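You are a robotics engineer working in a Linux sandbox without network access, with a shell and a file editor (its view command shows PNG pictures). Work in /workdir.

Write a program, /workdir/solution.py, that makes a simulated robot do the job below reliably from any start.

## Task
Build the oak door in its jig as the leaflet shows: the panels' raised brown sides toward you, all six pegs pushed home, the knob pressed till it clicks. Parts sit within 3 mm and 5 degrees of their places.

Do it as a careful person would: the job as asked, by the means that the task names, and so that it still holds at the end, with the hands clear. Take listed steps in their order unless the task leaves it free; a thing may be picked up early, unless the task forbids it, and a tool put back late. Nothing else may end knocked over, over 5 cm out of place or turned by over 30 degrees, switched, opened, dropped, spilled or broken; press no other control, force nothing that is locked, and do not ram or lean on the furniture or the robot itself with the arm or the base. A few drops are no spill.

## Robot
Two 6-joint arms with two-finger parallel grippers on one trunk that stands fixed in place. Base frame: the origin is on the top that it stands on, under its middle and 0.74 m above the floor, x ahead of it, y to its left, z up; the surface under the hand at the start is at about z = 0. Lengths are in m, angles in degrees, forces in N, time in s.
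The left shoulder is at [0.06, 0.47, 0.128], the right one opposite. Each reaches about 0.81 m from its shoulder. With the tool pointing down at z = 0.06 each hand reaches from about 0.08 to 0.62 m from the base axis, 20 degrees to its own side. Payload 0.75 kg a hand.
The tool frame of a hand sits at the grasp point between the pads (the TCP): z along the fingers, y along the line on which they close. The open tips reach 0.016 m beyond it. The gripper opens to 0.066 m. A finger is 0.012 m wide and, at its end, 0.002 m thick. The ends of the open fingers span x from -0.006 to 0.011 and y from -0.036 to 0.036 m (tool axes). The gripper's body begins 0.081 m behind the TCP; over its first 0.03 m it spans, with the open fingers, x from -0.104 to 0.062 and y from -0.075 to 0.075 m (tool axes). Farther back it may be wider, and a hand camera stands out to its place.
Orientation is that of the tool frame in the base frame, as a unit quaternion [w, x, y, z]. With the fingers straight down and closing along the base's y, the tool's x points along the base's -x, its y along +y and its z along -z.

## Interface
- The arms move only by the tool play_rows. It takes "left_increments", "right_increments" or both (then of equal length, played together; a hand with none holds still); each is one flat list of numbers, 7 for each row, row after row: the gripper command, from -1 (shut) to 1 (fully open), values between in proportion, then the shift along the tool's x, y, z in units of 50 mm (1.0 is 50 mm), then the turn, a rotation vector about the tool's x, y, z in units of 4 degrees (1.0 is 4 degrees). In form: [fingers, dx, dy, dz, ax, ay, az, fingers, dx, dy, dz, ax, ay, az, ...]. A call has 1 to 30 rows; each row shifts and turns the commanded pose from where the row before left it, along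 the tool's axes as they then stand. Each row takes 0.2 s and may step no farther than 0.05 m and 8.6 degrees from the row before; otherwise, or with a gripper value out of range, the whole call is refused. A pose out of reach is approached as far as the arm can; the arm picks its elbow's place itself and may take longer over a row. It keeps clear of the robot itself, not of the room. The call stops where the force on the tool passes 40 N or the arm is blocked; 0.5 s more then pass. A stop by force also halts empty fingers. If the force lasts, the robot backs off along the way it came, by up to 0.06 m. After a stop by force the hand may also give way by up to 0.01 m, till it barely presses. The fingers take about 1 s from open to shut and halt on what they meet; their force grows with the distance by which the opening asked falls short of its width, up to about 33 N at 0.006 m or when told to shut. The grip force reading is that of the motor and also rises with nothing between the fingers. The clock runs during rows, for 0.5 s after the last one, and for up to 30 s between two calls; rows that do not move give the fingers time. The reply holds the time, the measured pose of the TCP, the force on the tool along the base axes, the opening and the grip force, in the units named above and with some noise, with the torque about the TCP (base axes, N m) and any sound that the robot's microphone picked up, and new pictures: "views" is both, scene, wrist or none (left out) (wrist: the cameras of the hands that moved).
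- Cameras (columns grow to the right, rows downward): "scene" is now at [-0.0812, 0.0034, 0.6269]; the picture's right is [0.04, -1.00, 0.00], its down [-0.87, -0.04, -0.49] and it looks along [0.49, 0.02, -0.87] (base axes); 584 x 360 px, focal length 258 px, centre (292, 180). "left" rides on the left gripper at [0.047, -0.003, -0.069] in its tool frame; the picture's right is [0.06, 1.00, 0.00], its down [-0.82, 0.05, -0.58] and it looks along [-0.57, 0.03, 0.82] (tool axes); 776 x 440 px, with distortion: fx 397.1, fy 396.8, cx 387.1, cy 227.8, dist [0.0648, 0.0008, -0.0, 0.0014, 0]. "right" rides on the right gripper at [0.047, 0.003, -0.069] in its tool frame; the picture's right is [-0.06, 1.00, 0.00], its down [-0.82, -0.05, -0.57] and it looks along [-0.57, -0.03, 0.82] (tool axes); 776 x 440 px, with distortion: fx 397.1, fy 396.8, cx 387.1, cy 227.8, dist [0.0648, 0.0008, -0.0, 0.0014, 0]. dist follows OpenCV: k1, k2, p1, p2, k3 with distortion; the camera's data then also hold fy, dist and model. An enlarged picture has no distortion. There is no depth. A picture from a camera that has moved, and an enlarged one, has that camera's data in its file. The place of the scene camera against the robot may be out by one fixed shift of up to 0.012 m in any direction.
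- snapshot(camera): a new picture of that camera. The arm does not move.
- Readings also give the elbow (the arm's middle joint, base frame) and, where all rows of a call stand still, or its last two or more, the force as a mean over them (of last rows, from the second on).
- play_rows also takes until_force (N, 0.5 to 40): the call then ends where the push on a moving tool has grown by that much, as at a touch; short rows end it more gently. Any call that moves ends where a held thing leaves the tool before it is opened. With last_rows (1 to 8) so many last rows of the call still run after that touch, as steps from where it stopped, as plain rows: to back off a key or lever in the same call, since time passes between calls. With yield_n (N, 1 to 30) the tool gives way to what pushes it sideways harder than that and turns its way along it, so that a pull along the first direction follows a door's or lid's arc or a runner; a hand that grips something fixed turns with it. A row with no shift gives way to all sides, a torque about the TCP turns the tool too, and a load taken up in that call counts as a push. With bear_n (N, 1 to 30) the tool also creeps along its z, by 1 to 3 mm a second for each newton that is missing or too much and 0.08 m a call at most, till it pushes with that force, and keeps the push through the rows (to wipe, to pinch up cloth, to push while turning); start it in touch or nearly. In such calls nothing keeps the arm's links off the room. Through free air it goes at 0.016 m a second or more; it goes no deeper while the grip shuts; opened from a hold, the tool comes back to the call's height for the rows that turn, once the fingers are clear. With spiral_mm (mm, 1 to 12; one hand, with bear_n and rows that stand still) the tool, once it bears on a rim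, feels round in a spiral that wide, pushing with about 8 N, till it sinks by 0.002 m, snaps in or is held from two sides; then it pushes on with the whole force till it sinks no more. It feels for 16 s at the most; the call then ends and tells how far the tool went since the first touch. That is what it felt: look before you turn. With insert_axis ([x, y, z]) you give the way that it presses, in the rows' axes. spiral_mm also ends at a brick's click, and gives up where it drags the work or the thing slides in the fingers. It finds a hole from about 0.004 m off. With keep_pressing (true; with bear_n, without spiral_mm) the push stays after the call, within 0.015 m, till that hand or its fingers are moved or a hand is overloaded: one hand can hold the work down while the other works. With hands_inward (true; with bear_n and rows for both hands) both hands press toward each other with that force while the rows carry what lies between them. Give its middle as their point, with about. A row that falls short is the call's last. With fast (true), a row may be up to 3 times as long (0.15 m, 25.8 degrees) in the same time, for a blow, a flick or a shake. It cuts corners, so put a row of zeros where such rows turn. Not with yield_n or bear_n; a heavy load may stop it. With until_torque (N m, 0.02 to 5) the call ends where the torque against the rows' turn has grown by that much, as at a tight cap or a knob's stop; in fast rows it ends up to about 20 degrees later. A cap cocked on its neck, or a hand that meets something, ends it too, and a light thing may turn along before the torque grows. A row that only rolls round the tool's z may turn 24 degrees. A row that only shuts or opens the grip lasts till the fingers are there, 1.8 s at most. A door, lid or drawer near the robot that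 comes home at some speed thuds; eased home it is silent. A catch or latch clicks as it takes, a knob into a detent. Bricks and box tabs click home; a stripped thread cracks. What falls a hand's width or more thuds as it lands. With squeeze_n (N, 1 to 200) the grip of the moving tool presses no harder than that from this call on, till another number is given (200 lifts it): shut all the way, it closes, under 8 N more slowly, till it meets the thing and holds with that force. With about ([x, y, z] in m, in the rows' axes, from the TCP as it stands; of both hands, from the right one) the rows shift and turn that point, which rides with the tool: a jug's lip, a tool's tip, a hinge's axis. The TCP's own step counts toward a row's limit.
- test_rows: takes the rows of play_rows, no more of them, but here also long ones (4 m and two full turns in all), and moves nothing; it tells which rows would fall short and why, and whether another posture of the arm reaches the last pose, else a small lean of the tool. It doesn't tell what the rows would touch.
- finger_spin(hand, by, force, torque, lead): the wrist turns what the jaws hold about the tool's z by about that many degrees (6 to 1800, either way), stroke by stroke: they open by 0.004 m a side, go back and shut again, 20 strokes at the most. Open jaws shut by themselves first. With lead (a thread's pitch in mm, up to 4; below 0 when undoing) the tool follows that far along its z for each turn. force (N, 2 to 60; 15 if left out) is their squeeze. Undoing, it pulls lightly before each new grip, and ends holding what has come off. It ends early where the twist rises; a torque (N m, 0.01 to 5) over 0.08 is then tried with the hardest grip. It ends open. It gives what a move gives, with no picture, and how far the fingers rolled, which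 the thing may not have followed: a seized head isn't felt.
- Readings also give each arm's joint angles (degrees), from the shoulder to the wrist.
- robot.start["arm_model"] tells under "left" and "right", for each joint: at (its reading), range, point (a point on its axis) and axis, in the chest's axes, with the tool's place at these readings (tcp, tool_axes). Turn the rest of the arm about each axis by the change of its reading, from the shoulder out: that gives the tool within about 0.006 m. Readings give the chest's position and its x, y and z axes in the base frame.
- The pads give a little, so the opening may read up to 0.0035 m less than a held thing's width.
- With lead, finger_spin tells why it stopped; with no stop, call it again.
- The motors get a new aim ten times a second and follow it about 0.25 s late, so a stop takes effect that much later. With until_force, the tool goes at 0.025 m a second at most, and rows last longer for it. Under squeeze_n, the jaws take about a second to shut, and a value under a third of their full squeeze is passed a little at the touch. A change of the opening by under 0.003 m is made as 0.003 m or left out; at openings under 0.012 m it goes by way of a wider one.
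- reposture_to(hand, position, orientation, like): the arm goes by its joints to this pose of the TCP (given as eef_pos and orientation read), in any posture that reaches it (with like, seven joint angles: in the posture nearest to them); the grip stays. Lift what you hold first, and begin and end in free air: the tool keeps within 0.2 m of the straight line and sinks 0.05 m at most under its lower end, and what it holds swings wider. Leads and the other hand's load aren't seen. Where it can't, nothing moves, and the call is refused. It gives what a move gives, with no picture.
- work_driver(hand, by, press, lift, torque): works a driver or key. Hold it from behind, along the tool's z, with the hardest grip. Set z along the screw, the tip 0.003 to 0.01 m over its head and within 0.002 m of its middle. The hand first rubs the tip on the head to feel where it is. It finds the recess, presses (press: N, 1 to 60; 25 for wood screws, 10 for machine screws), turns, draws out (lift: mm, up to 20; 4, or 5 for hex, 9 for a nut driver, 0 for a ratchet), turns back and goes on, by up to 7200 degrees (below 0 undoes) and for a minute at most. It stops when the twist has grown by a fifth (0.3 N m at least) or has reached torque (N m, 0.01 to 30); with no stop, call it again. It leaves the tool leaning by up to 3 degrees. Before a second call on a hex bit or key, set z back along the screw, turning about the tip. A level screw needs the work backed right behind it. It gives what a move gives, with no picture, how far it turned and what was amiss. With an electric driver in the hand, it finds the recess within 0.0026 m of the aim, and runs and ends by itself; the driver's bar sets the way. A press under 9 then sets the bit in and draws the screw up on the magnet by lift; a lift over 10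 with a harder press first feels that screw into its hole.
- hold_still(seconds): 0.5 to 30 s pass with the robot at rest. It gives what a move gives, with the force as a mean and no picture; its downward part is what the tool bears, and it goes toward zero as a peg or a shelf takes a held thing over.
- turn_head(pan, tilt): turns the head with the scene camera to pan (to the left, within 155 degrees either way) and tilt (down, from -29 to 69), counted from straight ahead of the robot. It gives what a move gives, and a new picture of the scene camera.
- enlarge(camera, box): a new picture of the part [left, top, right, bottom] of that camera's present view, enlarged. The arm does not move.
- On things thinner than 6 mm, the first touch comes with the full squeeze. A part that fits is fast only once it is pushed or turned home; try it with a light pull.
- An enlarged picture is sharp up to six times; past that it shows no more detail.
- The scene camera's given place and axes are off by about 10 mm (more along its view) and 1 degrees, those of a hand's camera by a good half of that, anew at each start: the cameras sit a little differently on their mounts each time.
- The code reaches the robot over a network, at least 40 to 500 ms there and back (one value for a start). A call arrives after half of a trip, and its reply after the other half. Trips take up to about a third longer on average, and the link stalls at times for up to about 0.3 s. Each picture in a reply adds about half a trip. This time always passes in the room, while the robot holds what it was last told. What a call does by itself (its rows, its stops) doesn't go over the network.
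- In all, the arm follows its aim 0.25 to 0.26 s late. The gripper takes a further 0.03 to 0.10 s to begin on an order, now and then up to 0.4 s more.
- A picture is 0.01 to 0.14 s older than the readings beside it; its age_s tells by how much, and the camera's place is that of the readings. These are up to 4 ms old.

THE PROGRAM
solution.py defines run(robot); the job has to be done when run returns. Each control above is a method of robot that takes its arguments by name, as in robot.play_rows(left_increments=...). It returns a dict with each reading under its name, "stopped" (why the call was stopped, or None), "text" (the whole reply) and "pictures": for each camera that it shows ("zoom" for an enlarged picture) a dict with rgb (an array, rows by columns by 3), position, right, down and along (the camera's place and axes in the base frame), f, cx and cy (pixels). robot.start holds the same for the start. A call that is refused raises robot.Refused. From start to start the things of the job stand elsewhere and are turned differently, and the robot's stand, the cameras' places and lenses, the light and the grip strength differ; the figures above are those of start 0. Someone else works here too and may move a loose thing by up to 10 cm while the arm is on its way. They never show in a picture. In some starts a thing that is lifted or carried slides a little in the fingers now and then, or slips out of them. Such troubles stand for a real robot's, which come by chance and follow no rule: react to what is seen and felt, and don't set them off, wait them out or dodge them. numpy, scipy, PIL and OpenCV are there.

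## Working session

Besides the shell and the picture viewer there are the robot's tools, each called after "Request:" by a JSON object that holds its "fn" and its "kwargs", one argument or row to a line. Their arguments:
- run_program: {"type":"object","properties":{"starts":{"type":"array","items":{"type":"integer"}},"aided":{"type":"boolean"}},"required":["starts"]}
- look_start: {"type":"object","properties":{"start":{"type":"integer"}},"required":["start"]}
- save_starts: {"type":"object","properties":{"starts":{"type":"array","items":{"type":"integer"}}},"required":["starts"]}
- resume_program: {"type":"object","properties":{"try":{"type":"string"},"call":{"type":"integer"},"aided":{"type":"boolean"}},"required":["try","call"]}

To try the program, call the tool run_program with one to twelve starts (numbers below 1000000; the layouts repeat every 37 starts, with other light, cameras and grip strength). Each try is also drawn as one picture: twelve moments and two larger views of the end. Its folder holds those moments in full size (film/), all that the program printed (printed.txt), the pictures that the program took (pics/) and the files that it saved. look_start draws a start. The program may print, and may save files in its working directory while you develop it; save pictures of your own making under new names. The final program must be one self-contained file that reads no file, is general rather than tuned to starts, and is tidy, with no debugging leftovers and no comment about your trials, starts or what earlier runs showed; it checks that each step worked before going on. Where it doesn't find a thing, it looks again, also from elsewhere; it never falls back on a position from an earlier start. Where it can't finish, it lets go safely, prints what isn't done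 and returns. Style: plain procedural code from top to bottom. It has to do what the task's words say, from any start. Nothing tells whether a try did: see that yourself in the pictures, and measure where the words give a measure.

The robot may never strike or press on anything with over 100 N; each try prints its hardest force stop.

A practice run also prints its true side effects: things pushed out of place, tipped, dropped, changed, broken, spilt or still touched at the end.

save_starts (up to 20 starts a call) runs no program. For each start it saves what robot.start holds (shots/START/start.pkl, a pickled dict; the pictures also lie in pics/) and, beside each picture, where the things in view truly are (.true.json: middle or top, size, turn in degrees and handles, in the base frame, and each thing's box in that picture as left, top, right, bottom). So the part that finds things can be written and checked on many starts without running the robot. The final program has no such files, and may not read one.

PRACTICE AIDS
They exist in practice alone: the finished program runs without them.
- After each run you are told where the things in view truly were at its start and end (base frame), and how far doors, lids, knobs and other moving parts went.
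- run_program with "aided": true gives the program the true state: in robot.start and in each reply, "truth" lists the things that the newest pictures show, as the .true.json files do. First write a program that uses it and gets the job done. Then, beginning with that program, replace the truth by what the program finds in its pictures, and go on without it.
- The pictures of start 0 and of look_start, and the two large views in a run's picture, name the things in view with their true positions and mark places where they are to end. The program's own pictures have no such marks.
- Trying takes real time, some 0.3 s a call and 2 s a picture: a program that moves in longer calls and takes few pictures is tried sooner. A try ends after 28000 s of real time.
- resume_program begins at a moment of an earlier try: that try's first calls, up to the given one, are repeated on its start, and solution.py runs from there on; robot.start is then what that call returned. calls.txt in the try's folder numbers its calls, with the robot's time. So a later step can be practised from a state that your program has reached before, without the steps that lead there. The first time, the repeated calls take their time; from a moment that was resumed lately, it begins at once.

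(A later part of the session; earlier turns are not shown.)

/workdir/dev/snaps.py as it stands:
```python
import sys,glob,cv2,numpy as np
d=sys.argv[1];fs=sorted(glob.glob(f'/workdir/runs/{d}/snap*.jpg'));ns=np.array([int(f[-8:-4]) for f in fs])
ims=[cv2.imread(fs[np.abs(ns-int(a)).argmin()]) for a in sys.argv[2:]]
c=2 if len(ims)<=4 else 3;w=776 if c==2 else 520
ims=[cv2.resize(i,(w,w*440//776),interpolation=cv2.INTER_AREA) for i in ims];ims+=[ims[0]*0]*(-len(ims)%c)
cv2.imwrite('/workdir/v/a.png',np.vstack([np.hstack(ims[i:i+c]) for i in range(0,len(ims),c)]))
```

Request:
{"fn": "run_program", "kwargs": {
  "starts": [24,14,16,18,3,19],
  "aided": true
}}

```text
start 24: the program ran to its end; ended at 1223 s after 624 calls; force stops 0; side effects: none; picture: runs/016_start24/film.png
truly, at the start (base frame, m): plain door stile middle [0.45, 0.17, 0.031], turned -90.0 degrees; knob stile middle [0.51, 0.17, 0.031], turned -90.0 degrees; end rail middle [0.194, -0.085, 0.01], turned 23.0 degrees; double-grooved rail middle [0.187, -0.257, 0.01], turned -29.0 degrees; end rail middle [0.487, -0.264, 0.01], turned 44.0 degrees; raised door panel middle [0.358, -0.35, 0.08], turned -90.0 degrees; raised door panel middle [0.433, -0.35, 0.08], turned -90.0 degrees; walnut peg middle [0.277, 0.248, 0.03], turned -90.0 degrees; walnut peg middle [0.277, 0.292, 0.03], turned -90.0 degrees; walnut peg middle [0.277, 0.338, 0.03], turned -90.0 degrees; walnut peg middle [0.277, 0.383, 0.03], turned -90.0 degrees; walnut peg middle [0.367, 0.247, 0.03], turned -90.0 degrees; walnut peg middle [0.367, 0.293, 0.03], turned -90.0 degrees; door knob middle [0.356, 0.383, 0.029], turned -90.0 degrees; door leaflet middle [0.68, -0.079, 0.133], turned -90.0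 degrees
truly, at the end (base frame, m): plain door stile middle [0.35, -0.02, 0.035], turned 90.0 degrees; knob stile middle [0.35, -0.02, 0.205], turned -90.0 degrees; end rail middle [0.349, 0.138, 0.12], turned -90.0 degrees; double-grooved rail middle [0.35, -0.02, 0.12], turned 90.0 degrees; end rail middle [0.35, -0.177, 0.12], turned 90.0 degrees; raised door panel middle [0.348, 0.059, 0.119], turned -90.0 degrees; raised door panel middle [0.348, -0.098, 0.119], turned -90.0 degrees; walnut peg middle [0.342, -0.02, 0.04], turned -92.0 degrees; walnut peg middle [0.241, -0.222, 0.008], turned 58.0 degrees; walnut peg middle [0.277, 0.338, 0.03], turned -90.0 degrees; walnut peg middle [0.277, 0.383, 0.03], turned -90.0 degrees; walnut peg middle [0.343, 0.138, 0.04], turned -90.0 degrees; walnut peg middle [0.342, 0.137, 0.199], turned -91.0 degrees; door knob middle [0.356, 0.383, 0.029], turned -90.0 degrees
Setback: the peg 4 is not between the fingers
Setback: no hand can bring the peg 4 to its place
Setback: no hand can bring the peg 4 to its place
Setback: no hand can bring the peg 4 to its place
Setback: no hand can bring the peg 4 to its place
Setback: no hand can bring the peg 4 to its place
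Setback: no hand can bring the peg 4 to its place
Not done: peg 4, peg 5, peg 6, knob

start 14: the program ran to its end; ended at 1379 s after 790 calls; force stops 0; side effects: door knob is still touched; picture: runs/016_start14/film.png
truly, at the start (base frame, m): plain door stile middle [0.45, 0.02, 0.031], turned -90.0 degrees; knob stile middle [0.51, 0.02, 0.031], turned -90.0 degrees; end rail middle [0.142, -0.144, 0.01], turned -124.0 degrees; double-grooved rail middle [0.483, -0.296, 0.01], turned 3.0 degrees; end rail middle [0.557, -0.547, 0.01], turned 45.0 degrees; raised door panel middle [0.358, -0.5, 0.08], turned -90.0 degrees; raised door panel middle [0.433, -0.5, 0.08], turned -90.0 degrees; walnut peg middle [0.277, 0.098, 0.03], turned -90.0 degrees; walnut peg middle [0.277, 0.143, 0.03], turned -90.0 degrees; walnut peg middle [0.277, 0.188, 0.03], turned -90.0 degrees; walnut peg middle [0.277, 0.233, 0.03], turned -90.0 degrees; walnut peg middle [0.367, 0.098, 0.03], turned -90.0 degrees; walnut peg middle [0.367, 0.143, 0.03], turned -90.0 degrees; door knob middle [0.356, 0.233, 0.029], turned -90.0 degrees; door leaflet middle [0.662, -0.198, 0.133], turned -86.0 degrees
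truly, at the end (base frame, m): plain door stile middle [0.35, -0.17, 0.035], turned -90.0 degrees; knob stile middle [0.34, -0.166, 0.206], turned -90.0 degrees; end rail middle [0.345, -0.325, 0.12], turned 90.0 degrees; double-grooved rail middle [0.345, -0.168, 0.12], turned 90.0 degrees; end rail middle [0.345, -0.011, 0.12], turned -90.0 degrees; raised door panel middle [0.343, -0.089, 0.119], turned -90.0 degrees; raised door panel middle [0.343, -0.247, 0.119], turned -90.0 degrees; walnut peg middle [0.342, -0.012, 0.04], turned -91.0 degrees; walnut peg middle [0.343, -0.328, 0.04], turned -90.0 degrees; walnut peg middle [0.333, -0.166, 0.2], turned 111.0 degrees; walnut peg middle [0.333, -0.324, 0.2], turned -96.0 degrees; walnut peg middle [0.342, -0.171, 0.04], turned -90.0 degrees; walnut peg middle [0.333, -0.008, 0.2], turned -92.0 degrees; door knob middle [0.322, -0.246, 0.207], turned -103.0 degrees; door leaflet middle [0.662, -0.198, 0.133], turned -86.0 degrees
Setback: the right arm was held back
Setback: the left arm can't push there

start 16: the program ran to its end; ended at 714 s after 373 calls; force stops 3, the hardest at 40 N; side effects: none; picture: runs/016_start16/film.png
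truly, at the start (base frame, m): plain door stile middle [0.45, 0.32, 0.031], turned -90.0 degrees; knob stile middle [0.51, 0.32, 0.031], turned -90.0 degrees; end rail middle [0.488, 0.013, 0.01], turned 42.0 degrees; double-grooved rail middle [0.135, -0.198, 0.01], turned 163.0 degrees; end rail middle [0.131, 0.181, 0.01], turned -163.0 degrees; raised door panel middle [0.358, -0.2, 0.08], turned -90.0 degrees; raised door panel middle [0.433, -0.2, 0.08], turned -90.0 degrees; walnut peg middle [0.277, 0.398, 0.03], turned -90.0 degrees; walnut peg middle [0.277, 0.442, 0.03], turned -90.0 degrees; walnut peg middle [0.277, 0.488, 0.03], turned -90.0 degrees; walnut peg middle [0.277, 0.533, 0.03], turned -90.0 degrees; walnut peg middle [0.367, 0.397, 0.03], turned -90.0 degrees; walnut peg middle [0.367, 0.443, 0.03], turned -90.0 degrees; door knob middle [0.356, 0.533, 0.029], turned -90.0 degrees
truly, at the end (base frame, m): plain door stile middle [0.35, 0.13, 0.035], turned 90.0 degrees; knob stile middle [0.51, 0.32, 0.031], turned -90.0 degrees; end rail middle [0.35, 0.287, 0.12], turned -90.0 degrees; double-grooved rail middle [0.35, 0.13, 0.12], turned 90.0 degrees; end rail middle [0.35, -0.028, 0.12], turned 90.0 degrees; raised door panel middle [0.47, 0.117, 0.039], turned -169.0 degrees; raised door panel middle [0.433, -0.2, 0.08], turned -90.0 degrees; walnut peg middle [0.277, 0.398, 0.03], turned -90.0 degrees; walnut peg middle [0.277, 0.442, 0.03], turned -90.0 degrees; walnut peg middle [0.277, 0.488, 0.03], turned -90.0 degrees; walnut peg middle [0.277, 0.533, 0.03], turned -90.0 degrees; walnut peg middle [0.367, 0.397, 0.03], turned -90.0 degrees; walnut peg middle [0.367, 0.443, 0.03], turned -90.0 degrees; door knob middle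 [0.356, 0.533, 0.029], turned -90.0 degrees
Setback: the panel 1 is not between the fingers
Setback: the left arm was stopped: stopped in row 7 (left hand): the force on the tool passed its limit at 40 N (the readings are from after the stop) (hand on the other arm); the commanded pose is now the measured one
Setback: the left arm was stopped: stopped in row 8 (right hand): the force on the tool passed its limit at 40 N (the readings are from after the stop); the commanded pose is now the measured one
Setback: the left arm was stopped: stopped in row 6 (right hand): the force on the tool passed its limit at 40 N (the readings are from after the stop); the commanded pose is now the measured one
Setback: the right arm was held back
Setback: no hand can bring the panel 1 to its place
Setback: no hand can bring the panel 1 to its place
Not done: knob stile, panel 1, panel 2, peg 1, peg 2, peg 3, peg 4, peg 5, peg 6, knob

start 18: the program ran to its end; ended at 1415 s after 713 calls; force stops 0; side effects: none; picture: runs/016_start18/film.png
truly, at the start (base frame, m): plain door stile middle [0.4, 0.17, 0.031], turned -90.0 degrees; knob stile middle [0.46, 0.17, 0.031], turned -90.0 degrees; end rail middle [0.454, -0.207, 0.01], turned -171.0 degrees; double-grooved rail middle [0.07, -0.267, 0.01], turned 14.0 degrees; end rail middle [0.433, -0.436, 0.01], turned 136.0 degrees; raised door panel middle [0.308, -0.35, 0.08], turned -90.0 degrees; raised door panel middle [0.383, -0.35, 0.08], turned -90.0 degrees; walnut peg middle [0.227, 0.248, 0.03], turned -90.0 degrees; walnut peg middle [0.227, 0.292, 0.03], turned -90.0 degrees; walnut peg middle [0.227, 0.338, 0.03], turned -90.0 degrees; walnut peg middle [0.227, 0.383, 0.03], turned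 -90.0 degrees; walnut peg middle [0.317, 0.247, 0.03], turned -90.0 degrees; walnut peg middle [0.317, 0.293, 0.03], turned -90.0 degrees; door knob middle [0.306, 0.383, 0.029], turned -90.0 degrees; door leaflet middle [0.616, -0.084, 0.133], turned -87.0 degrees
truly, at the end (base frame, m): plain door stile middle [0.3, -0.019, 0.035], turned 90.0 degrees; knob stile middle [0.3, -0.019, 0.205], turned -90.0 degrees; end rail middle [0.3, -0.177, 0.12], turned 90.0 degrees; double-grooved rail middle [0.3, -0.019, 0.12], turned 90.0 degrees; end rail middle [0.3, 0.138, 0.12], turned -90.0 degrees; raised door panel middle [0.298, 0.061, 0.119], turned -90.0 degrees; raised door panel middle [0.298, -0.097, 0.119], turned -90.0 degrees; walnut peg middle [0.293, -0.02, 0.04], turned -89.0 degrees; walnut peg middle [0.292, -0.177, 0.04], turned -95.0 degrees; walnut peg middle [0.293, -0.019, 0.199], turned -93.0 degrees; walnut peg middle [0.227, 0.383, 0.03], turned -90.0 degrees; walnut peg middle [0.292, 0.138, 0.04], turned -91.0 degrees; walnut peg middle [0.293, 0.139, 0.199], turned -91.0 degrees; door knob middle [0.306, 0.383, 0.029], turned -90.0 degrees
Setback: the left arm was stopped: stopped in row 6 (left hand): the held thing left the tool; the commanded pose is now the measured one
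Setback: no hand can bring the peg 6 to its place
Setback: no hand can bring the peg 6 to its place
Setback: no hand can bring the peg 6 to its place
Setback: no hand can bring the peg 6 to its place
Setback: no hand can bring the peg 6 to its place
Setback: no hand can bring the peg 6 to its place
Setback: no hand can bring the peg 6 to its place
Not done: peg 6, knob

start 3: the program ran to its end; ended at 1200 s after 703 calls; force stops 0; side effects: none; picture: runs/016_start3/film.png
truly, at the start (base frame, m): plain door stile middle [0.4, 0.176, 0.031], turned -90.0 degrees; knob stile middle [0.46, 0.17, 0.031], turned -90.0 degrees; end rail middle [0.079, -0.259, 0.01], turned -23.0 degrees; double-grooved rail middle [0.417, -0.236, 0.012], turned -118.0 degrees; end rail middle [0.434, -0.072, 0.01], turned 139.0 degrees; raised door panel middle [0.308, -0.35, 0.08], turned -90.0 degrees; raised door panel middle [0.383, -0.35, 0.08], turned -90.0 degrees; walnut peg middle [0.227, 0.248, 0.03], turned -90.0 degrees; walnut peg middle [0.227, 0.292, 0.03], turned -90.0 degrees; walnut peg middle [0.227, 0.338, 0.03], turned -90.0 degrees; walnut peg middle [0.227, 0.383, 0.03], turned -90.0 degrees; walnut peg middle [0.317, 0.247, 0.03], turned -90.0 degrees; walnut peg middle [0.317, 0.293, 0.03], turned -90.0 degrees; door knob middle [0.306, 0.383, 0.029], turned -90.0 degrees; door leaflet middle [0.624, -0.08, 0.133], turned -90.0 degrees
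truly, at the end (base frame, m): plain door stile middle [0.3, -0.019, 0.035], turned 90.0 degrees; knob stile middle [0.3, -0.019, 0.205], turned -90.0 degrees; end rail middle [0.3, -0.177, 0.12], turned 90.0 degrees; double-grooved rail middle [0.3, -0.019, 0.12], turned -90.0 degrees; end rail middle [0.3, 0.138, 0.12], turned -90.0 degrees; raised door panel middle [0.298, 0.06, 0.119], turned -90.0 degrees; raised door panel middle [0.298, -0.097, 0.119], turned -90.0 degrees; walnut peg middle [0.293, 0.138, 0.04], turned -89.0 degrees; walnut peg middle [0.292, -0.177, 0.04], turned -95.0 degrees; walnut peg middle [0.293, -0.019, 0.199], turned -93.0 degrees; walnut peg middle [0.227, 0.383, 0.03], turned -90.0 degrees; walnut peg middle [0.293, -0.019, 0.04], turned -91.0 degrees; walnut peg middle [0.292, 0.138, 0.199], turned -89.0 degrees; door knob middle [0.306, 0.383, 0.029], turned -90.0 degrees
Setback: the right arm was stopped: stopped in row 14 (right hand): the held thing left the tool; the commanded pose is now the measured one
Setback: no hand can bring the peg 6 to its place
Setback: no hand can bring the peg 6 to its place
Setback: no hand can bring the peg 6 to its place
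Setback: no hand can bring the peg 6 to its place
Setback: no hand can bring the peg 6 to its place
Setback: no hand can bring the peg 6 to its place
Setback: no hand can bring the peg 6 to its place
Not done: peg 6, knob

start 19: the program ran to its end; ended at 1318 s after 745 calls; force stops 0; side effects: none; picture: runs/016_start19/film.png
truly, at the start (base frame, m): plain door stile middle [0.45, 0.32, 0.031], turned -90.0 degrees; knob stile middle [0.51, 0.32, 0.031], turned -90.0 degrees; end rail middle [0.149, 0.144, 0.01], turned 73.0 degrees; double-grooved rail middle [0.192, -0.039, 0.01], turned 163.0 degrees; end rail middle [0.476, -0.094, 0.01], turned -164.0 degrees; raised door panel middle [0.358, -0.2, 0.08], turned -90.0 degrees; raised door panel middle [0.433, -0.2, 0.08], turned -90.0 degrees; walnut peg middle [0.277, 0.398, 0.03], turned -90.0 degrees; walnut peg middle [0.277, 0.442, 0.03], turned -90.0 degrees; walnut peg middle [0.277, 0.488, 0.03], turned -90.0 degrees; walnut peg middle [0.277, 0.533, 0.03], turned -90.0 degrees; walnut peg middle [0.367, 0.397, 0.03], turned -90.0 degrees; walnut peg middle [0.367, 0.443, 0.03], turned -90.0 degrees; door knob middle [0.356, 0.533, 0.029], turned -90.0 degrees
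truly, at the end (base frame, m): plain door stile middle [0.35, 0.131, 0.035], turned -90.0 degrees; knob stile middle [0.35, 0.131, 0.205], turned -90.0 degrees; end rail middle [0.351, 0.288, 0.12], turned -90.0 degrees; double-grooved rail middle [0.351, 0.131, 0.12], turned -90.0 degrees; end rail middle [0.351, -0.027, 0.12], turned 90.0 degrees; raised door panel middle [0.349, 0.21, 0.119], turned -90.0 degrees; raised door panel middle [0.349, 0.053, 0.119], turned -90.0 degrees; walnut peg middle [0.344, 0.131, 0.04], turned -93.0 degrees; walnut peg middle [0.277, 0.442, 0.03], turned -90.0 degrees; walnut peg middle [0.277, 0.488, 0.03], turned -90.0 degrees; walnut peg middle [0.277, 0.533, 0.03], turned -90.0 degrees; walnut peg middle [0.343, -0.027, 0.04], turned -91.0 degrees; walnut peg middle [0.343, 0.131, 0.199], turned -91.0 degrees; door knob middle [0.356, 0.533, 0.029], turned -90.0 degrees
Setback: the peg 1 won't go into its hole
Setback: no hand can bring the peg 4 to its place
Setback: no hand can bring the peg 4 to its place
Setback: no hand can bring the peg 4 to its place
Setback: no hand can bring the peg 4 to its place
Setback: no hand can bring the peg 4 to its place
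Setback: no hand can bring the peg 4 to its place
Setback: no hand can bring the peg 4 to its place
Not done: peg 4, peg 5, peg 6, knob
```

```bash
cd /workdir && grep "PLAN\|SETB" runs/016_start14/log.txt | cut -c1-130; grep -A60 "PLAN knob left" runs/016_start14/log.txt | grep -v "wrist" | cut -c1-150 | tail -42
```

```text
56/157 PLAN plain stile right jig False 3.25 grip 0 [0 0 5] tool z [-0.02 0.5 -0.87]
97/222 PLAN rail 1 right mortise False 4.08 grip 1 [0 0 15] tool z [0.97 0.03 -0.26]
133/279 PLAN rail 2 right mortise False 3.98 grip 1 [0 0 0] tool z [1 0.03 0]
175/350 PLAN rail 3 right mortise False 3.77 grip 1 [0 0 0] tool z [0.87 0.03 -0.5]
192/387 SETBACK the right arm was held back
201/388 PLAN rail 3 right table False 3.26 grip 1 [0 0 0] tool z [0.49 0.11 -0.87]
212/419 PLAN rail 3 right mortise False 3.88 grip 1 [0 0 15] tool z [0.71 0.02 -0.71]
253/492 PLAN panel 1 right bay False 3.25 grip 0 [-1.9 0 35] tool z [-0.02 0.53 -0.85]
304/575 PLAN panel 2 right bay False 3.25 grip 0 [-1.9 0 35] tool z [-0.02 0.53 -0.85]
350/646 PLAN knob stile left table False 2.46 grip 0 [0 0 5] tool z [-0.4 -0.3 -0.87]
373/694 PLAN knob stile right top False 3.25 grip 0 [0 0 5] tool z [-0.02 0.5 -0.87]
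417/763 PLAN peg 1 right hole False 4.02 grip 1 [-10 0 0] tool z [0.66 0.02 -0.75]
487/872 PLAN peg 2 left hole False 3.0 grip 1 [-10 0 0] tool z [0.3 -0.24 -0.92]
528/938 PLAN peg 3 left hole False 4.41 grip 1 [-10 0 0] tool z [0.91 0.03 -0.42]
565/1005 PLAN peg 4 right hole False 3.86 grip 1 [-10 0 0] tool z [0.55 -0.2 -0.81]
645/1125 PLAN peg 5 left hole False 3.18 grip 1 [-10 0 0] tool z [0.86 -0.52 0]
692/1213 PLAN peg 6 right hole False 2.16 grip 1 [-10 0 0] tool z [0.29 0.01 -0.96]
733/1291 PLAN knob left hole False 2.7 grip 1 [-17.8 0 0] tool z [0.68 -0.73 0]
787/1378 SETBACK the left arm can't push there
759/1342   fit knob stile 0.73 0.52 37 [0.9 0.2 0.1 -0 -0.5 -0.2] sd [1 0.5 0.2 0.1 1.3 0.7]
759/1342   fit knob 0.78 0.69 102 [-0.6 0 -0 0.1 -0.3 -0.1] sd [0.2 0.1 0.5 0 0.9 0.4]
759/1342  in hole [-10.8 -1.6 0.7 0.3 0.1 -0.3] lean [9.5 0.9 0.5 -0.1 0.4 -0.7]
760/1344  push 8 [1.1 1.3 3.5 -0.6 0.4 -0.1] F [-6.6 1.8 -0.9]
761/1345  push 13 [1.7 1.4 3.5 -0.5 0.7 0.1] F [-13.3 11.7 -0.2]
762/1346  push 18 [2.1 1.4 4 -0.9 0.7 0.2] F [-12.1 -2.5 -0.4]
764/1347   fit knob stile 0.56 0.21 36 [8.6 0.5 0.1 -0 0.1 0.1] sd [1 0.5 0.2 0.1 1.5 0.7]
764/1347   fit knob stile 0.82 0.6 34 [11.5 1 0.8 -0.2 1.6 -0.4] sd [1.7 0.9 0.3 0.2 2.3 1.2]
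764/1347   fit knob stile 0.83 0.75 35 [0.2 0.1 0.1 -0 0.2 -0.1] sd [1 0.5 0.2 0.1 1.3 0.7]
764/1347   fit knob 0.78 0.72 107 [-0.3 -0.2 -0.1 0.5 -0.5 -0.5] sd [0.2 0.1 0.5 0 0.9 0.4]
764/1347  in hole [-12.2 0 2.4 -0.2 -0.2 0.2] lean [11.1 1.2 1.4 -0.2 1.8 -0.5]
765/1349  push 22 [2.7 2.4 6.3 -0.7 0.6 0.4] F [-16.9 6.4 -0.3]
766/1350  push 26 [2.9 2.4 6.4 -0.8 0.3 0.4] F [-19.2 7.7 0.9]
767/1351  push 30 [3.1 2.4 6.6 -0.5 0.2 0.6] F [-20.8 8 1.8]
769/1352   fit knob stile 0.47 0.58 40 [9.2 0.5 0.2 -0.1 0.6 0.2] sd [1 0.5 0.2 0.1 1.5 0.8]
769/1352   fit knob stile 0.87 0.67 38 [9.5 0.5 0.5 -0.2 2.3 0] sd [1.6 0.9 0.3 0.2 2.2 1.2]
769/1352   fit knob stile 0.86 0.82 37 [0.1 -0 0 -0 0.4 -0.1] sd [1 0.5 0.2 0.1 1.3 0.7]
769/1352   fit knob 0.73 0.67 109 [-0.9 0 -0.4 0.1 -1.9 -0.1] sd [0.3 0.1 0.5 0 0.9 0.4]
769/1352  in hole [-10.8 1.2 5.3 -0.2 -2.5 -1.3] lean [9.8 0.5 1.2 -0.2 2.7 -0]
771/1354   fit knob 0.83 0.75 109 [-0.1 0 0.1 -0.1 -0.1 0.1] sd [0.2 0.1 0.4 0 0.8 0.4]
774/1359  lined up [-0.1 -0.3 2.2 -0.1 0.1 0]
775/1361  sink 9.39 [-9.4 0.7 1.4 0.1 0.1 0.1] F [-0.2 -1.5 -0.6]
776/1362  sink 5.64 [-5.6 -0.2 1.7 0.1 0.1 -0.5] F [1.9 -3.9 0.6]
777/1364  sink 2.97 [-3 0.1 1.9 0.3 0.2 -0.6] F [-1.3 3.7 0.4]
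778/1366  sink 2.1 [-2.1 -1.1 0.9 0.1 -0.7 0.3] F [0.2 -7.3 1.2]
780/1367   fit knob stile 0.93 0.88 57 [5.1 0.4 0.3 -0.1 0.9 -0.1] sd [0.8 0.4 0.2 0.1 1.1 0.6]
780/1367   fit knob 0.76 0.69 97 [-0.4 0.1 0.2 0.1 -0.5 -0.1] sd [0.2 0.1 0.6 0 1 0.4]
780/1367  in hole [-9.1 -1.9 -0.4 0.3 -1.3 -0.1] lean [5.1 0.4 0.5 -0.1 0.9 -0.1]
781/1368  push 8 [2.7 2.5 0.7 0.2 -0.8 0.4] F [-1.5 -14.8 3]
782/1369  push 13 [10.6 5.4 3.1 -0.6 0.5 1.1] F [-9.5 2.9 0.4]
783/1370  push 18 [13.5 2.8 3.8 -0.6 0.3 0.9] F [-18.3 15.2 0]
785/1371   fit knob stile 0.72 0.44 29 [6.4 0.2 -0.1 -0 0.1 0.3] sd [1 0.5 0.3 0.1 1.5 0.5]
785/1371   fit knob 0.68 0.57 75 [-1.4 -0.2 -1.3 0.4 -3.2 -0.5] sd [0.3 0.2 1 0 1.4 0.5]
785/1371  in hole [1.1 1.1 2.6 -0.7 1.1 -2.8] lean [6.8 0.2 -0.1 -0 0.1 0.3]
786/1373    HEARD heard: snap
786/1373  push 22 [13.6 2.6 4.4 -0.5 -0.1 0.5] F [-16.8 4.6 1.3]
787/1378 SETBACK the left arm can't push there
789/1379   fit peg 1 1.0 1.0 27 [-1.6 -0.5 -0 -0 0 0.2] sd [0.6 0.3 0.8 0 1.2 1.1]
789/1379  seated peg 1 1.0 [-1.6 -0.5 -0 -0 0 0.2]
790/1379   fit peg 2 0.2 0.29 46 [-1 -0.2 -0.1 0 -0 0.1] sd [0.9 0.5 0.8 0 1.2 1.2]
790/1379  seated peg 2 0.42 [-1 -0.1 -0.9 0 -0.7 -0.4]
790/1379 CRASH oor(cell)
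```

```bash
cd /workdir && tail -8 runs/016_start14/log.txt | cut -c1-150; grep -A22 "PLAN knob left" runs/016_start14/log.txt | grep -v "wrist" | cut -c1-130 | tail -14; ./py dev/snaps.py 016_start14 750 759 769 785; grep -h " push \|in hole" runs/016_start18/log.txt | head -12 | cut -c1-130
```

```text
  File "solution.py", line 2394, in check_seats
    left = seated_fit(cell, part, [frozen(views[0])] + look_round(cell, apply(before, part.skin), [], 2))
                                                       ~~~~~~~~~~^^^^^^^^^^^^^^^^^^^^^^^^^^^^^^^^^^^^^^^
  File "solution.py", line 1379, in look_round
    worth = [3 * shown + min(1.0, norm_rows(seen - side).min()) * 2 - 0.6 * travel(arm.q, q) for q, side, shown in choices]
                                            ~~~~~^~~~~~
ValueError: operands could not be broadcast together with shapes (0,) (3,) 

748/1326   fit knob 0.75 0.57 102 [-0.6 -0.2 0.9 -0.5 -3.5 0.5] sd [0.2 0.1 0.5 0 1 0.4]
750/1331   fit knob 0.8 0.73 104 [-0.5 0.1 0 0.1 0.4 -0.1] sd [0.2 0.1 0.5 0 0.8 0.3]
753/1335  lined up [-0.5 -0.7 0.9 -0.2 0.2 0.3]
754/1337  sink 9.17 [-9.2 0.5 1.1 0.1 0.1 0.4] F [-0.5 6.5 -0.6]
755/1338  sink 5.69 [-5.7 -0.4 0.7 -0.1 0.5 -0.2] F [-0.5 -0.1 0.1]
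756/1340  sink 3.07 [-3.1 -0.1 0.1 0.7 0.1 -0.3] F [-1.9 5.8 1.1]
757/1342  sink 0.01 [-0 -0.8 2.5 -0.1 0.3 -0.8] F [0.2 -1.5 0.9]
759/1342   fit knob stile 0.37 0.42 35 [10.1 0.4 -0 -0 0.4 0.2] sd [1 0.5 0.3 0.1 1.3 0.8]
759/1342   fit knob stile 0.68 0.35 38 [9.7 0.6 0.2 -0.1 0.9 -0.5] sd [1.5 0.9 0.4 0.2 1.9 1.1]
759/1342   fit knob stile 0.73 0.52 37 [0.9 0.2 0.1 -0 -0.5 -0.2] sd [1 0.5 0.2 0.1 1.3 0.7]
759/1342   fit knob 0.78 0.69 102 [-0.6 0 -0 0.1 -0.3 -0.1] sd [0.2 0.1 0.5 0 0.9 0.4]
759/1342  in hole [-10.8 -1.6 0.7 0.3 0.1 -0.3] lean [9.5 0.9 0.5 -0.1 0.4 -0.7]
760/1344  push 8 [1.1 1.3 3.5 -0.6 0.4 -0.1] F [-6.6 1.8 -0.9]
761/1345  push 13 [1.7 1.4 3.5 -0.5 0.7 0.1] F [-13.3 11.7 -0.2]
448/945  in hole [0.5 0.9 -2 0.4 1.5 0.9] lean [0 0.1 0 0 0 -0.2]
449/946  push 8 [3.8 -0 0.8 -0.1 0.2 0.7] F [-3.3 -1.8 -5.3]
450/948  push 13 [3.8 -0 0.7 -0.1 0.1 0.7] F [-14.1 1.8 -3.3]
451/949  push 18 [4 -0.2 0.8 -0.3 0.1 0.8] F [-17.4 1.3 -2.4]
453/950  in hole [2 -0.1 0.3 -0.3 0.3 1.1] lean [1 0.1 0.1 0 -0 -0.2]
488/1023  in hole [-4 -0 -0.3 -0.5 -0.1 0.5] lean [3.4 0.2 0.2 0 0.8 -0.4]
489/1025  push 8 [5 1.4 1.7 -0.1 -0.8 0.1] F [-3.1 3.6 -4.3]
490/1026  push 13 [10.4 1.7 2.6 -0.4 -1 0.3] F [-8.8 3.4 -4.5]
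491/1028  push 18 [13.3 1 3.4 -0.3 -0.6 0] F [-20 9.4 -3.7]
493/1028  in hole [3.3 -0.5 2.9 -0.3 -0.5 -0.1] lean [7.4 1 0.3 0 0.9 -0]
529/1107  in hole [-2.3 -0.2 -1.4 -0.3 0.8 -0] lean [0.1 -0 -0 -0 -0 0.1]
530/1109  push 8 [1.1 0.1 0.8 -0.1 0.2 0.1] F [-3.5 -6.1 -4]
```

View /workdir/v/a.png

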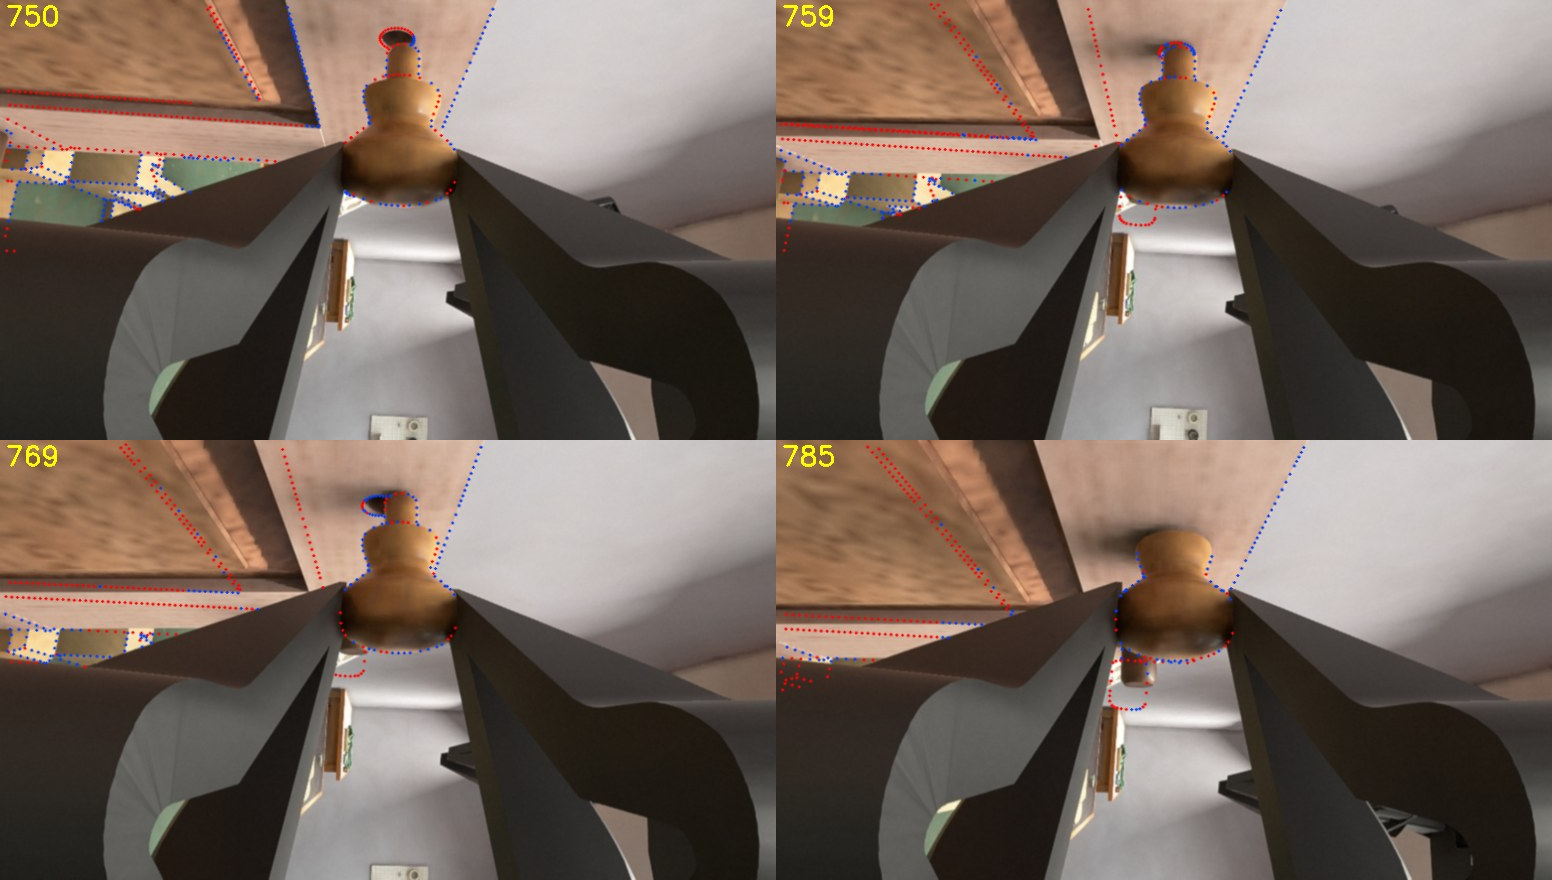

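```bash
cd /workdir && grep HEARD runs/016*/log.txt | cut -c1-80; grep -A75 "PLAN peg 4" runs/016_start24/log.txt | grep -v "wrist\|seated\| fit " | cut -c1-140 | head -24; ls runs/016_start24/cp_s* runs/016_start18/cp_s* runs/016_start19/cp_s* runs/016_start16/cp_s* | tr '\n' ' '
```

```text
runs/016_start14/log.txt:786/1373    HEARD heard: snap
runs/016_start16/log.txt:328/605    HEARD heard: thud
500/1028 PLAN peg 4 left hole False 3.72 grip 1 [-10 0 0] tool z [0.54 -0.42 -0.73]
509/1048   at grip [-1.2 0 -0 -0.2 -0.2 -0]
511/1051   shut 13.6
521/1076  lined up [-1.2 0 -0.6 0 0.1 -0.2]
522/1078  sink 24.64 [-24.6 1.1 -0.7 0.2 0.2 -0.2] F [-0.6 1.4 -1]
523/1080  sink 22.41 [-22.4 0.6 0.1 -0.2 0.2 -0.3] F [-0.8 3.1 -0.8]
524/1082  sink 20.52 [-20.5 -0.7 -0.3 -0.7 0.4 -0.6] F [1.3 -9 0]
525/1084  sink 18.58 [-18.6 0.3 0.1 -0.1 0 0] F [1.1 -2.1 -1.2]
526/1085  sink 15.5 [-15.5 -0.3 -0 -0.4 0.2 -0.3] F [1.6 -6.1 0.3]
527/1087  sink 14.0 [-14 0.2 -0 -0.4 0.4 -0.3] F [0.5 -5 -0.7]
528/1089  sink 12.97 [-13 0.3 -0.1 0.1 -0.1 -0] F [-2.1 10.3 -4.4]
529/1091  sink 11.91 [-11.9 -0.6 0.2 -0.5 0.4 0.1] F [0.5 -5.1 -1.5]
531/1092  in hole [-12 -0.7 -0.6 -0.7 1.7 -0.6] lean [0.7 -0.3 0.1 -0 -0.1 0.1]
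532/1094  push 8 [-7.5 2.5 2.7 -0.4 0.4 0.7] F [-6.2 -4.4 -1.5]
533/1095  push 13 [-6 2.7 3.8 -0.2 0.2 0.5] F [-13.4 15 -5.9]
534/1096  push 18 [-5.5 2.9 3.9 -0.2 0.4 0.7] F [-17.1 5.5 -5.2]
536/1097  in hole [-5.9 0.9 1.8 -0.3 -0.1 0.3] lean [0.5 -0 0.3 -0 1.7 0]
537/1099  push 22 [2.9 4.3 5.4 -0.2 -0 1] F [-18.9 12.3 -6.3]
538/1100  push 26 [3.1 3.8 5.6 0.1 -0 0.9] F [-24.8 24.1 -5]
539/1102  push 30 [3.1 3.7 5.7 0.2 -0 0.9] F [-24.7 11.9 -4]
541/1103  in hole [-5.4 -0.3 -0.4 0.1 1 -0.5] lean [-0.4 0.1 -0.1 0 -0.1 0.1]
546/1112  lined up [-0.7 0.2 -0.9 0.3 -0 0.3]
547/1113  sink 23.67 [-23.7 0.1 0.9 0.2 -0.1 0.1] F [-2 4.6 0]
548/1115  sink 22.5 [-22.5 -0.6 0.5 -0.1 0.6 -0.3] F [-0.7 -0.4 -0.4]
runs/016_start16/cp_setback_318.bin runs/016_start16/cp_setback_321.bin runs/016_start16/cp_setback_324.bin runs/016_start16/cp_setback_327.bin runs/016_start16/cp_setback_334.bin runs/016_start16/cp_setback_364.bin runs/016_start16/cp_start_50.bin runs/016_start18/cp_setback_218.bin runs/016_start18/cp_setback_647.bin runs/016_start18/cp_setback_658.bin runs/016_start18/cp_setback_669.bin runs/016_start18/cp_setback_680.bin runs/016_start18/cp_setback_691.bin runs/016_start18/cp_setback_702.bin runs/016_start18/cp_start_56.bin runs/016_start19/cp_setback_502.bin runs/016_start19/cp_setback_691.bin runs/016_start19/cp_setback_700.bin runs/016_start19/cp_setback_709.bin runs/016_start19/cp_setback_718.bin runs/016_start19/cp_setback_727.bin runs/016_start19/cp_setback_736.bin runs/016_start19/cp_start_53.bin runs/016_start24/cp_setback_567.bin runs/016_start24/cp_setback_579.bin runs/016_start24/cp_setback_588.bin runs/016_start24/cp_setback_597.bin runs/016_start24/cp_setback_606.bin runs/016_start24/cp_setback_615.bin runs/016_start24/cp_start_62.bin 
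```

```bash
cd /workdir && grep -A130 "PLAN peg 4" runs/016_start24/log.txt | grep -v "wrist\|seated\| fit " | cut -c1-140 | sed -n 25,46p; ./py dev/snaps.py 016_start24 518 531 541 544; echo; grep -A110 "PLAN peg 1" runs/016_start19/log.txt | grep "lined\|in hole" | cut -c1-120 | head -12
```

```text
549/1117  sink 21.11 [-21.1 -0.4 0.8 -0.2 -0.2 -0] F [-1 8.4 -2.4]
550/1119  sink 20.9 [-20.9 -0.6 -0.2 -0.2 0.5 -0.5] F [-0.4 2.8 -1.4]
551/1120  sink 20.59 [-20.6 -0.4 -0.3 -0 0.5 -0.7] F [0 1.7 -1.4]
553/1122  in hole [-21 -0.7 -0.1 -0.1 0.7 -0.8] lean [0.5 0.1 -0.1 0 0 0.2]
557/1128  lined up [-1.1 -0.6 -0.1 0.3 -0.3 0.1]
558/1130  sink 24.41 [-24.4 -0.5 -0.3 -0 0.2 0.1] F [-0.9 3.7 -1]
559/1131  sink 21.05 [-21.1 0.7 -0.6 0.1 0.2 0.1] F [-1.5 7.4 -0.7]
560/1133  sink 20.55 [-20.5 -0.2 -0.8 -0.3 0.7 -0.1] F [1.1 -6.1 0.6]
561/1135  sink 20.36 [-20.4 0 -1 -0.1 0.5 -0.4] F [-1.1 -0.5 -1.3]
563/1136  in hole [-20.9 -0.6 0.3 -0.2 1.1 -1.2] lean [0.7 0 -0.1 0 -0 0.3]
564/1138  push 8 [-14.4 3.3 5.1 0.1 0.3 0.7] F [-8.5 10 -2.8]
565/1139  push 13 [-12 3.3 7.6 0.4 -0.1 0.7] F [-11.7 14.7 -2.3]
566/1140    STOP stopped in row 1 (left hand): the held thing left the tool; the commanded pose is now the measured one
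567/1141 SETBACK the peg 4 is not between the fingers
579/1153 seek peg 4 [278.66 288.14 29.71] [279 288 30] (np.float64(-1.17), 0.0, 0, 0)
579/1153 seek peg 4 [343.88 -181.53 40.47] [344 -182 40] (np.float64(-0.86), 0.0, 0, 0)
579/1153 seek peg 4 [247.5 -227.5 7.5] [245 -227 26] (np.float32(0.55), 0.51, 112, 2)
579/1153 SETBACK no hand can bring the peg 4 to its place
588/1153 SETBACK no hand can bring the peg 4 to its place
597/1153 SETBACK no hand can bring the peg 4 to its place
606/1153 SETBACK no hand can bring the peg 4 to its place
615/1153 SETBACK no hand can bring the peg 4 to its place

433/814  lined up [-0.5 0.5 -0.4 -0.2 0.6 -0.3]
439/821  in hole [-21.5 -2.1 0.5 -0.4 0.5 -0.5] lean [0.5 -0 0.2 -0 -0.4 0]
444/828  lined up [-0.2 -0.2 -0.9 -0.1 0.4 -0.3]
450/834  in hole [-21.4 -2 -0.6 -0.7 -1.5 -0.7] lean [0.6 0.2 0.3 -0 1.4 0.1]
455/841  lined up [-0.6 0.2 -0.1 -0 0.2 -0.1]
461/848  in hole [-21.1 -2.6 0.4 -0.7 1.1 -0.9] lean [0.5 -0.1 0.1 0 -0.7 0.1]
464/852  lined up [0.4 0.4 -0.1 -0.1 -0.1 -0.1]
471/860  in hole [-16.9 -0.8 -3.2 -0.4 -1.1 -0.9] lean [0.5 0.2 0.3 -0 1.2 0.1]
476/864  in hole [-6.7 -0.5 4.6 -0.4 -1.5 0.2] lean [0.7 0.6 0.5 -0 0.6 0]
481/868  in hole [-6.9 0.3 3.8 0.2 -1.6 -0.2] lean [0.5 0.6 0.5 -0 0.7 -0.1]
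485/874  lined up [-0.3 0.3 -0.3 0.4 -0.5 0.3]
491/881  in hole [-22.8 -1.7 -0.7 -0.2 -0.5 -0.3] lean [0.8 0.6 0.1 -0 -0.5 0.1]
```

View /workdir/v/a.png

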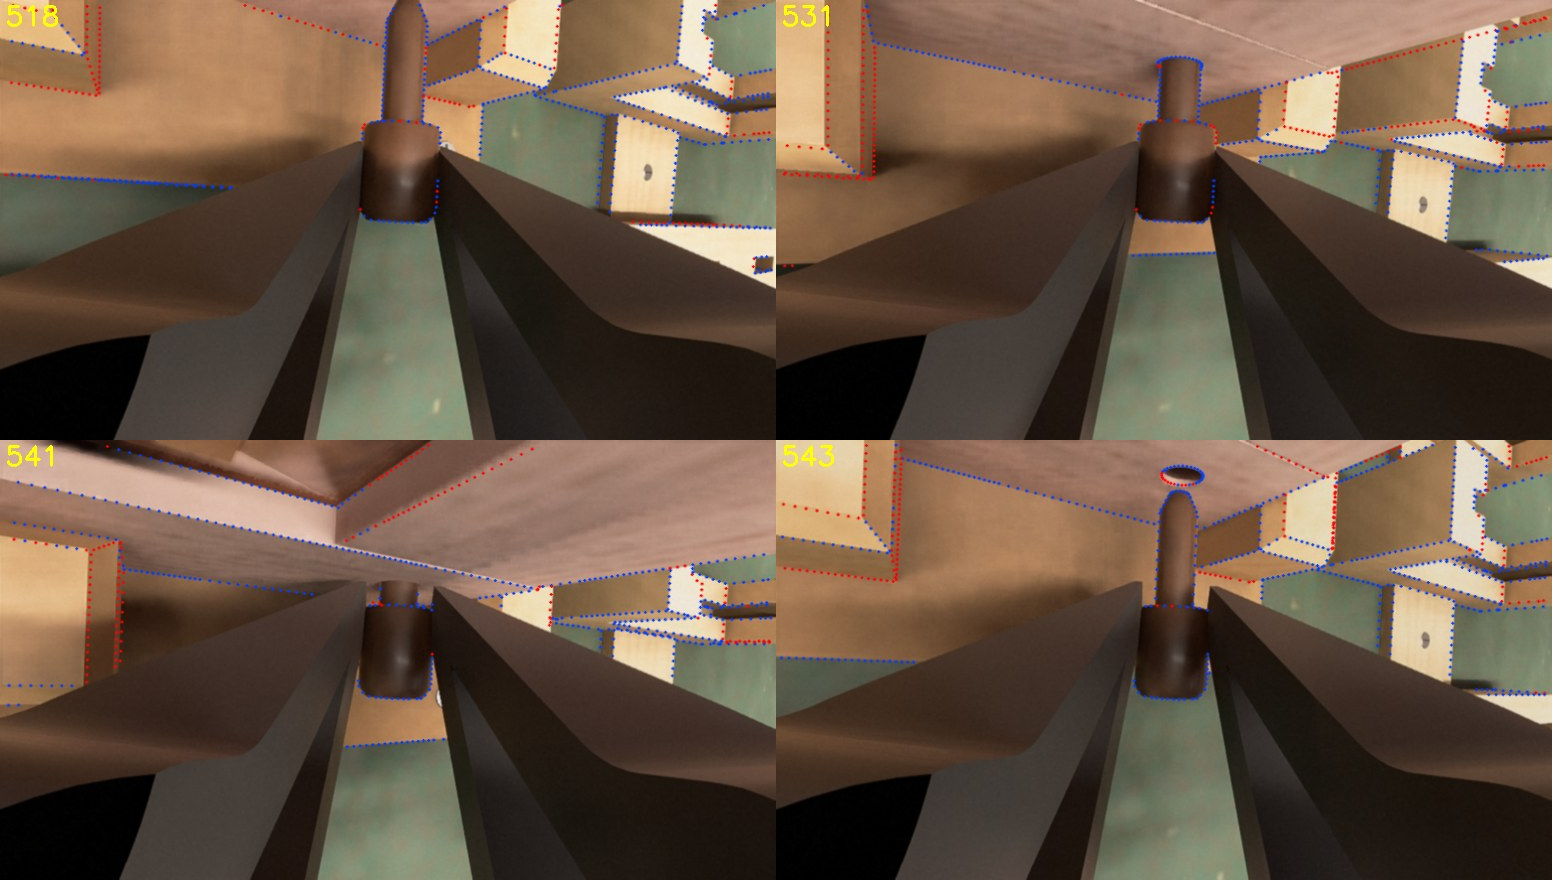

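```bash
cd /workdir && grep -A40 "PLAN peg 1" runs/016_start19/log.txt | grep -v "wrist" | cut -c1-125 | head -19; ./py dev/snaps.py 016_start19 430 439 441 450
```

```text
413/765 PLAN peg 1 left hole False 3.7 grip 1 [-10 0 0] tool z [0.66 0.01 -0.75]
415/774   fit peg 1 0.81 0.68 48 [0.4 0.5 -0.5 -0 0.4 1.9] sd [1.2 0.3 0.6 0 2.1 1.5]
418/779   fit peg 1 0.71 0.75 48 [0.3 0 -0 -0 0.1 0.2] sd [0.6 0.2 0.3 0 0.9 0.8]
420/782   fit peg 1 0.76 0.77 45 [-0 0 -0.1 -0 0 0.2] sd [0.6 0.2 0.3 0 0.9 0.8]
420/782   at grip [0 0.1 -1 0.3 0.4 -0.1]
422/785   shut 13.3
424/789   fit peg 1 0.55 0.49 20 [0 0 0.1 -0.1 -4.5 -0.1] sd [1.9 0.3 0.6 0 1.4 1.3]
428/806   fit peg 1 0.77 0.57 35 [-0.6 0.1 1 0.6 7 0.8] sd [1.4 0.2 0.4 0 1.4 0.9]
430/809   fit peg 1 0.82 0.67 34 [-0.1 -0 -0 0 0.2 0] sd [0.8 0.2 0.3 0 0.9 0.7]
433/814  lined up [-0.5 0.5 -0.4 -0.2 0.6 -0.3]
434/815  sink 22.47 [-22.5 -0.2 0.7 -0.4 0.2 -0.6] F [0.4 -2.8 -0.4]
435/817  sink 21.21 [-21.2 -0.7 0.6 -0.6 0.3 -0.7] F [-2.5 1.1 -0.5]
436/819  sink 21.17 [-21.2 -1 0.5 -0.2 0.1 -0.5] F [-4.3 7.4 -2.1]
437/820  sink 21.33 [-21.3 -1.4 0.7 -0.3 0.4 -0.3] F [-3 -3.4 -0.1]
439/821   fit plain stile 0.78 0.74 87 [0.4 -0 0.2 -0 -0.4 0] sd [1.2 0.5 0.2 0.1 1.2 0.4]
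439/821   fit peg 1 0.82 0.58 34 [0 -0 0.3 0.1 -0.1 0.1] sd [1.1 0.2 0.3 0 1 0.9]
439/821  in hole [-21.5 -2.1 0.5 -0.4 0.5 -0.5] lean [0.5 -0 0.2 -0 -0.4 0]
441/823   fit peg 1 0.85 0.74 34 [0.1 0 -0 0.1 0 0.1] sd [0.8 0.2 0.3 0 0.9 0.7]
444/828  lined up [-0.2 -0.2 -0.9 -0.1 0.4 -0.3]
```

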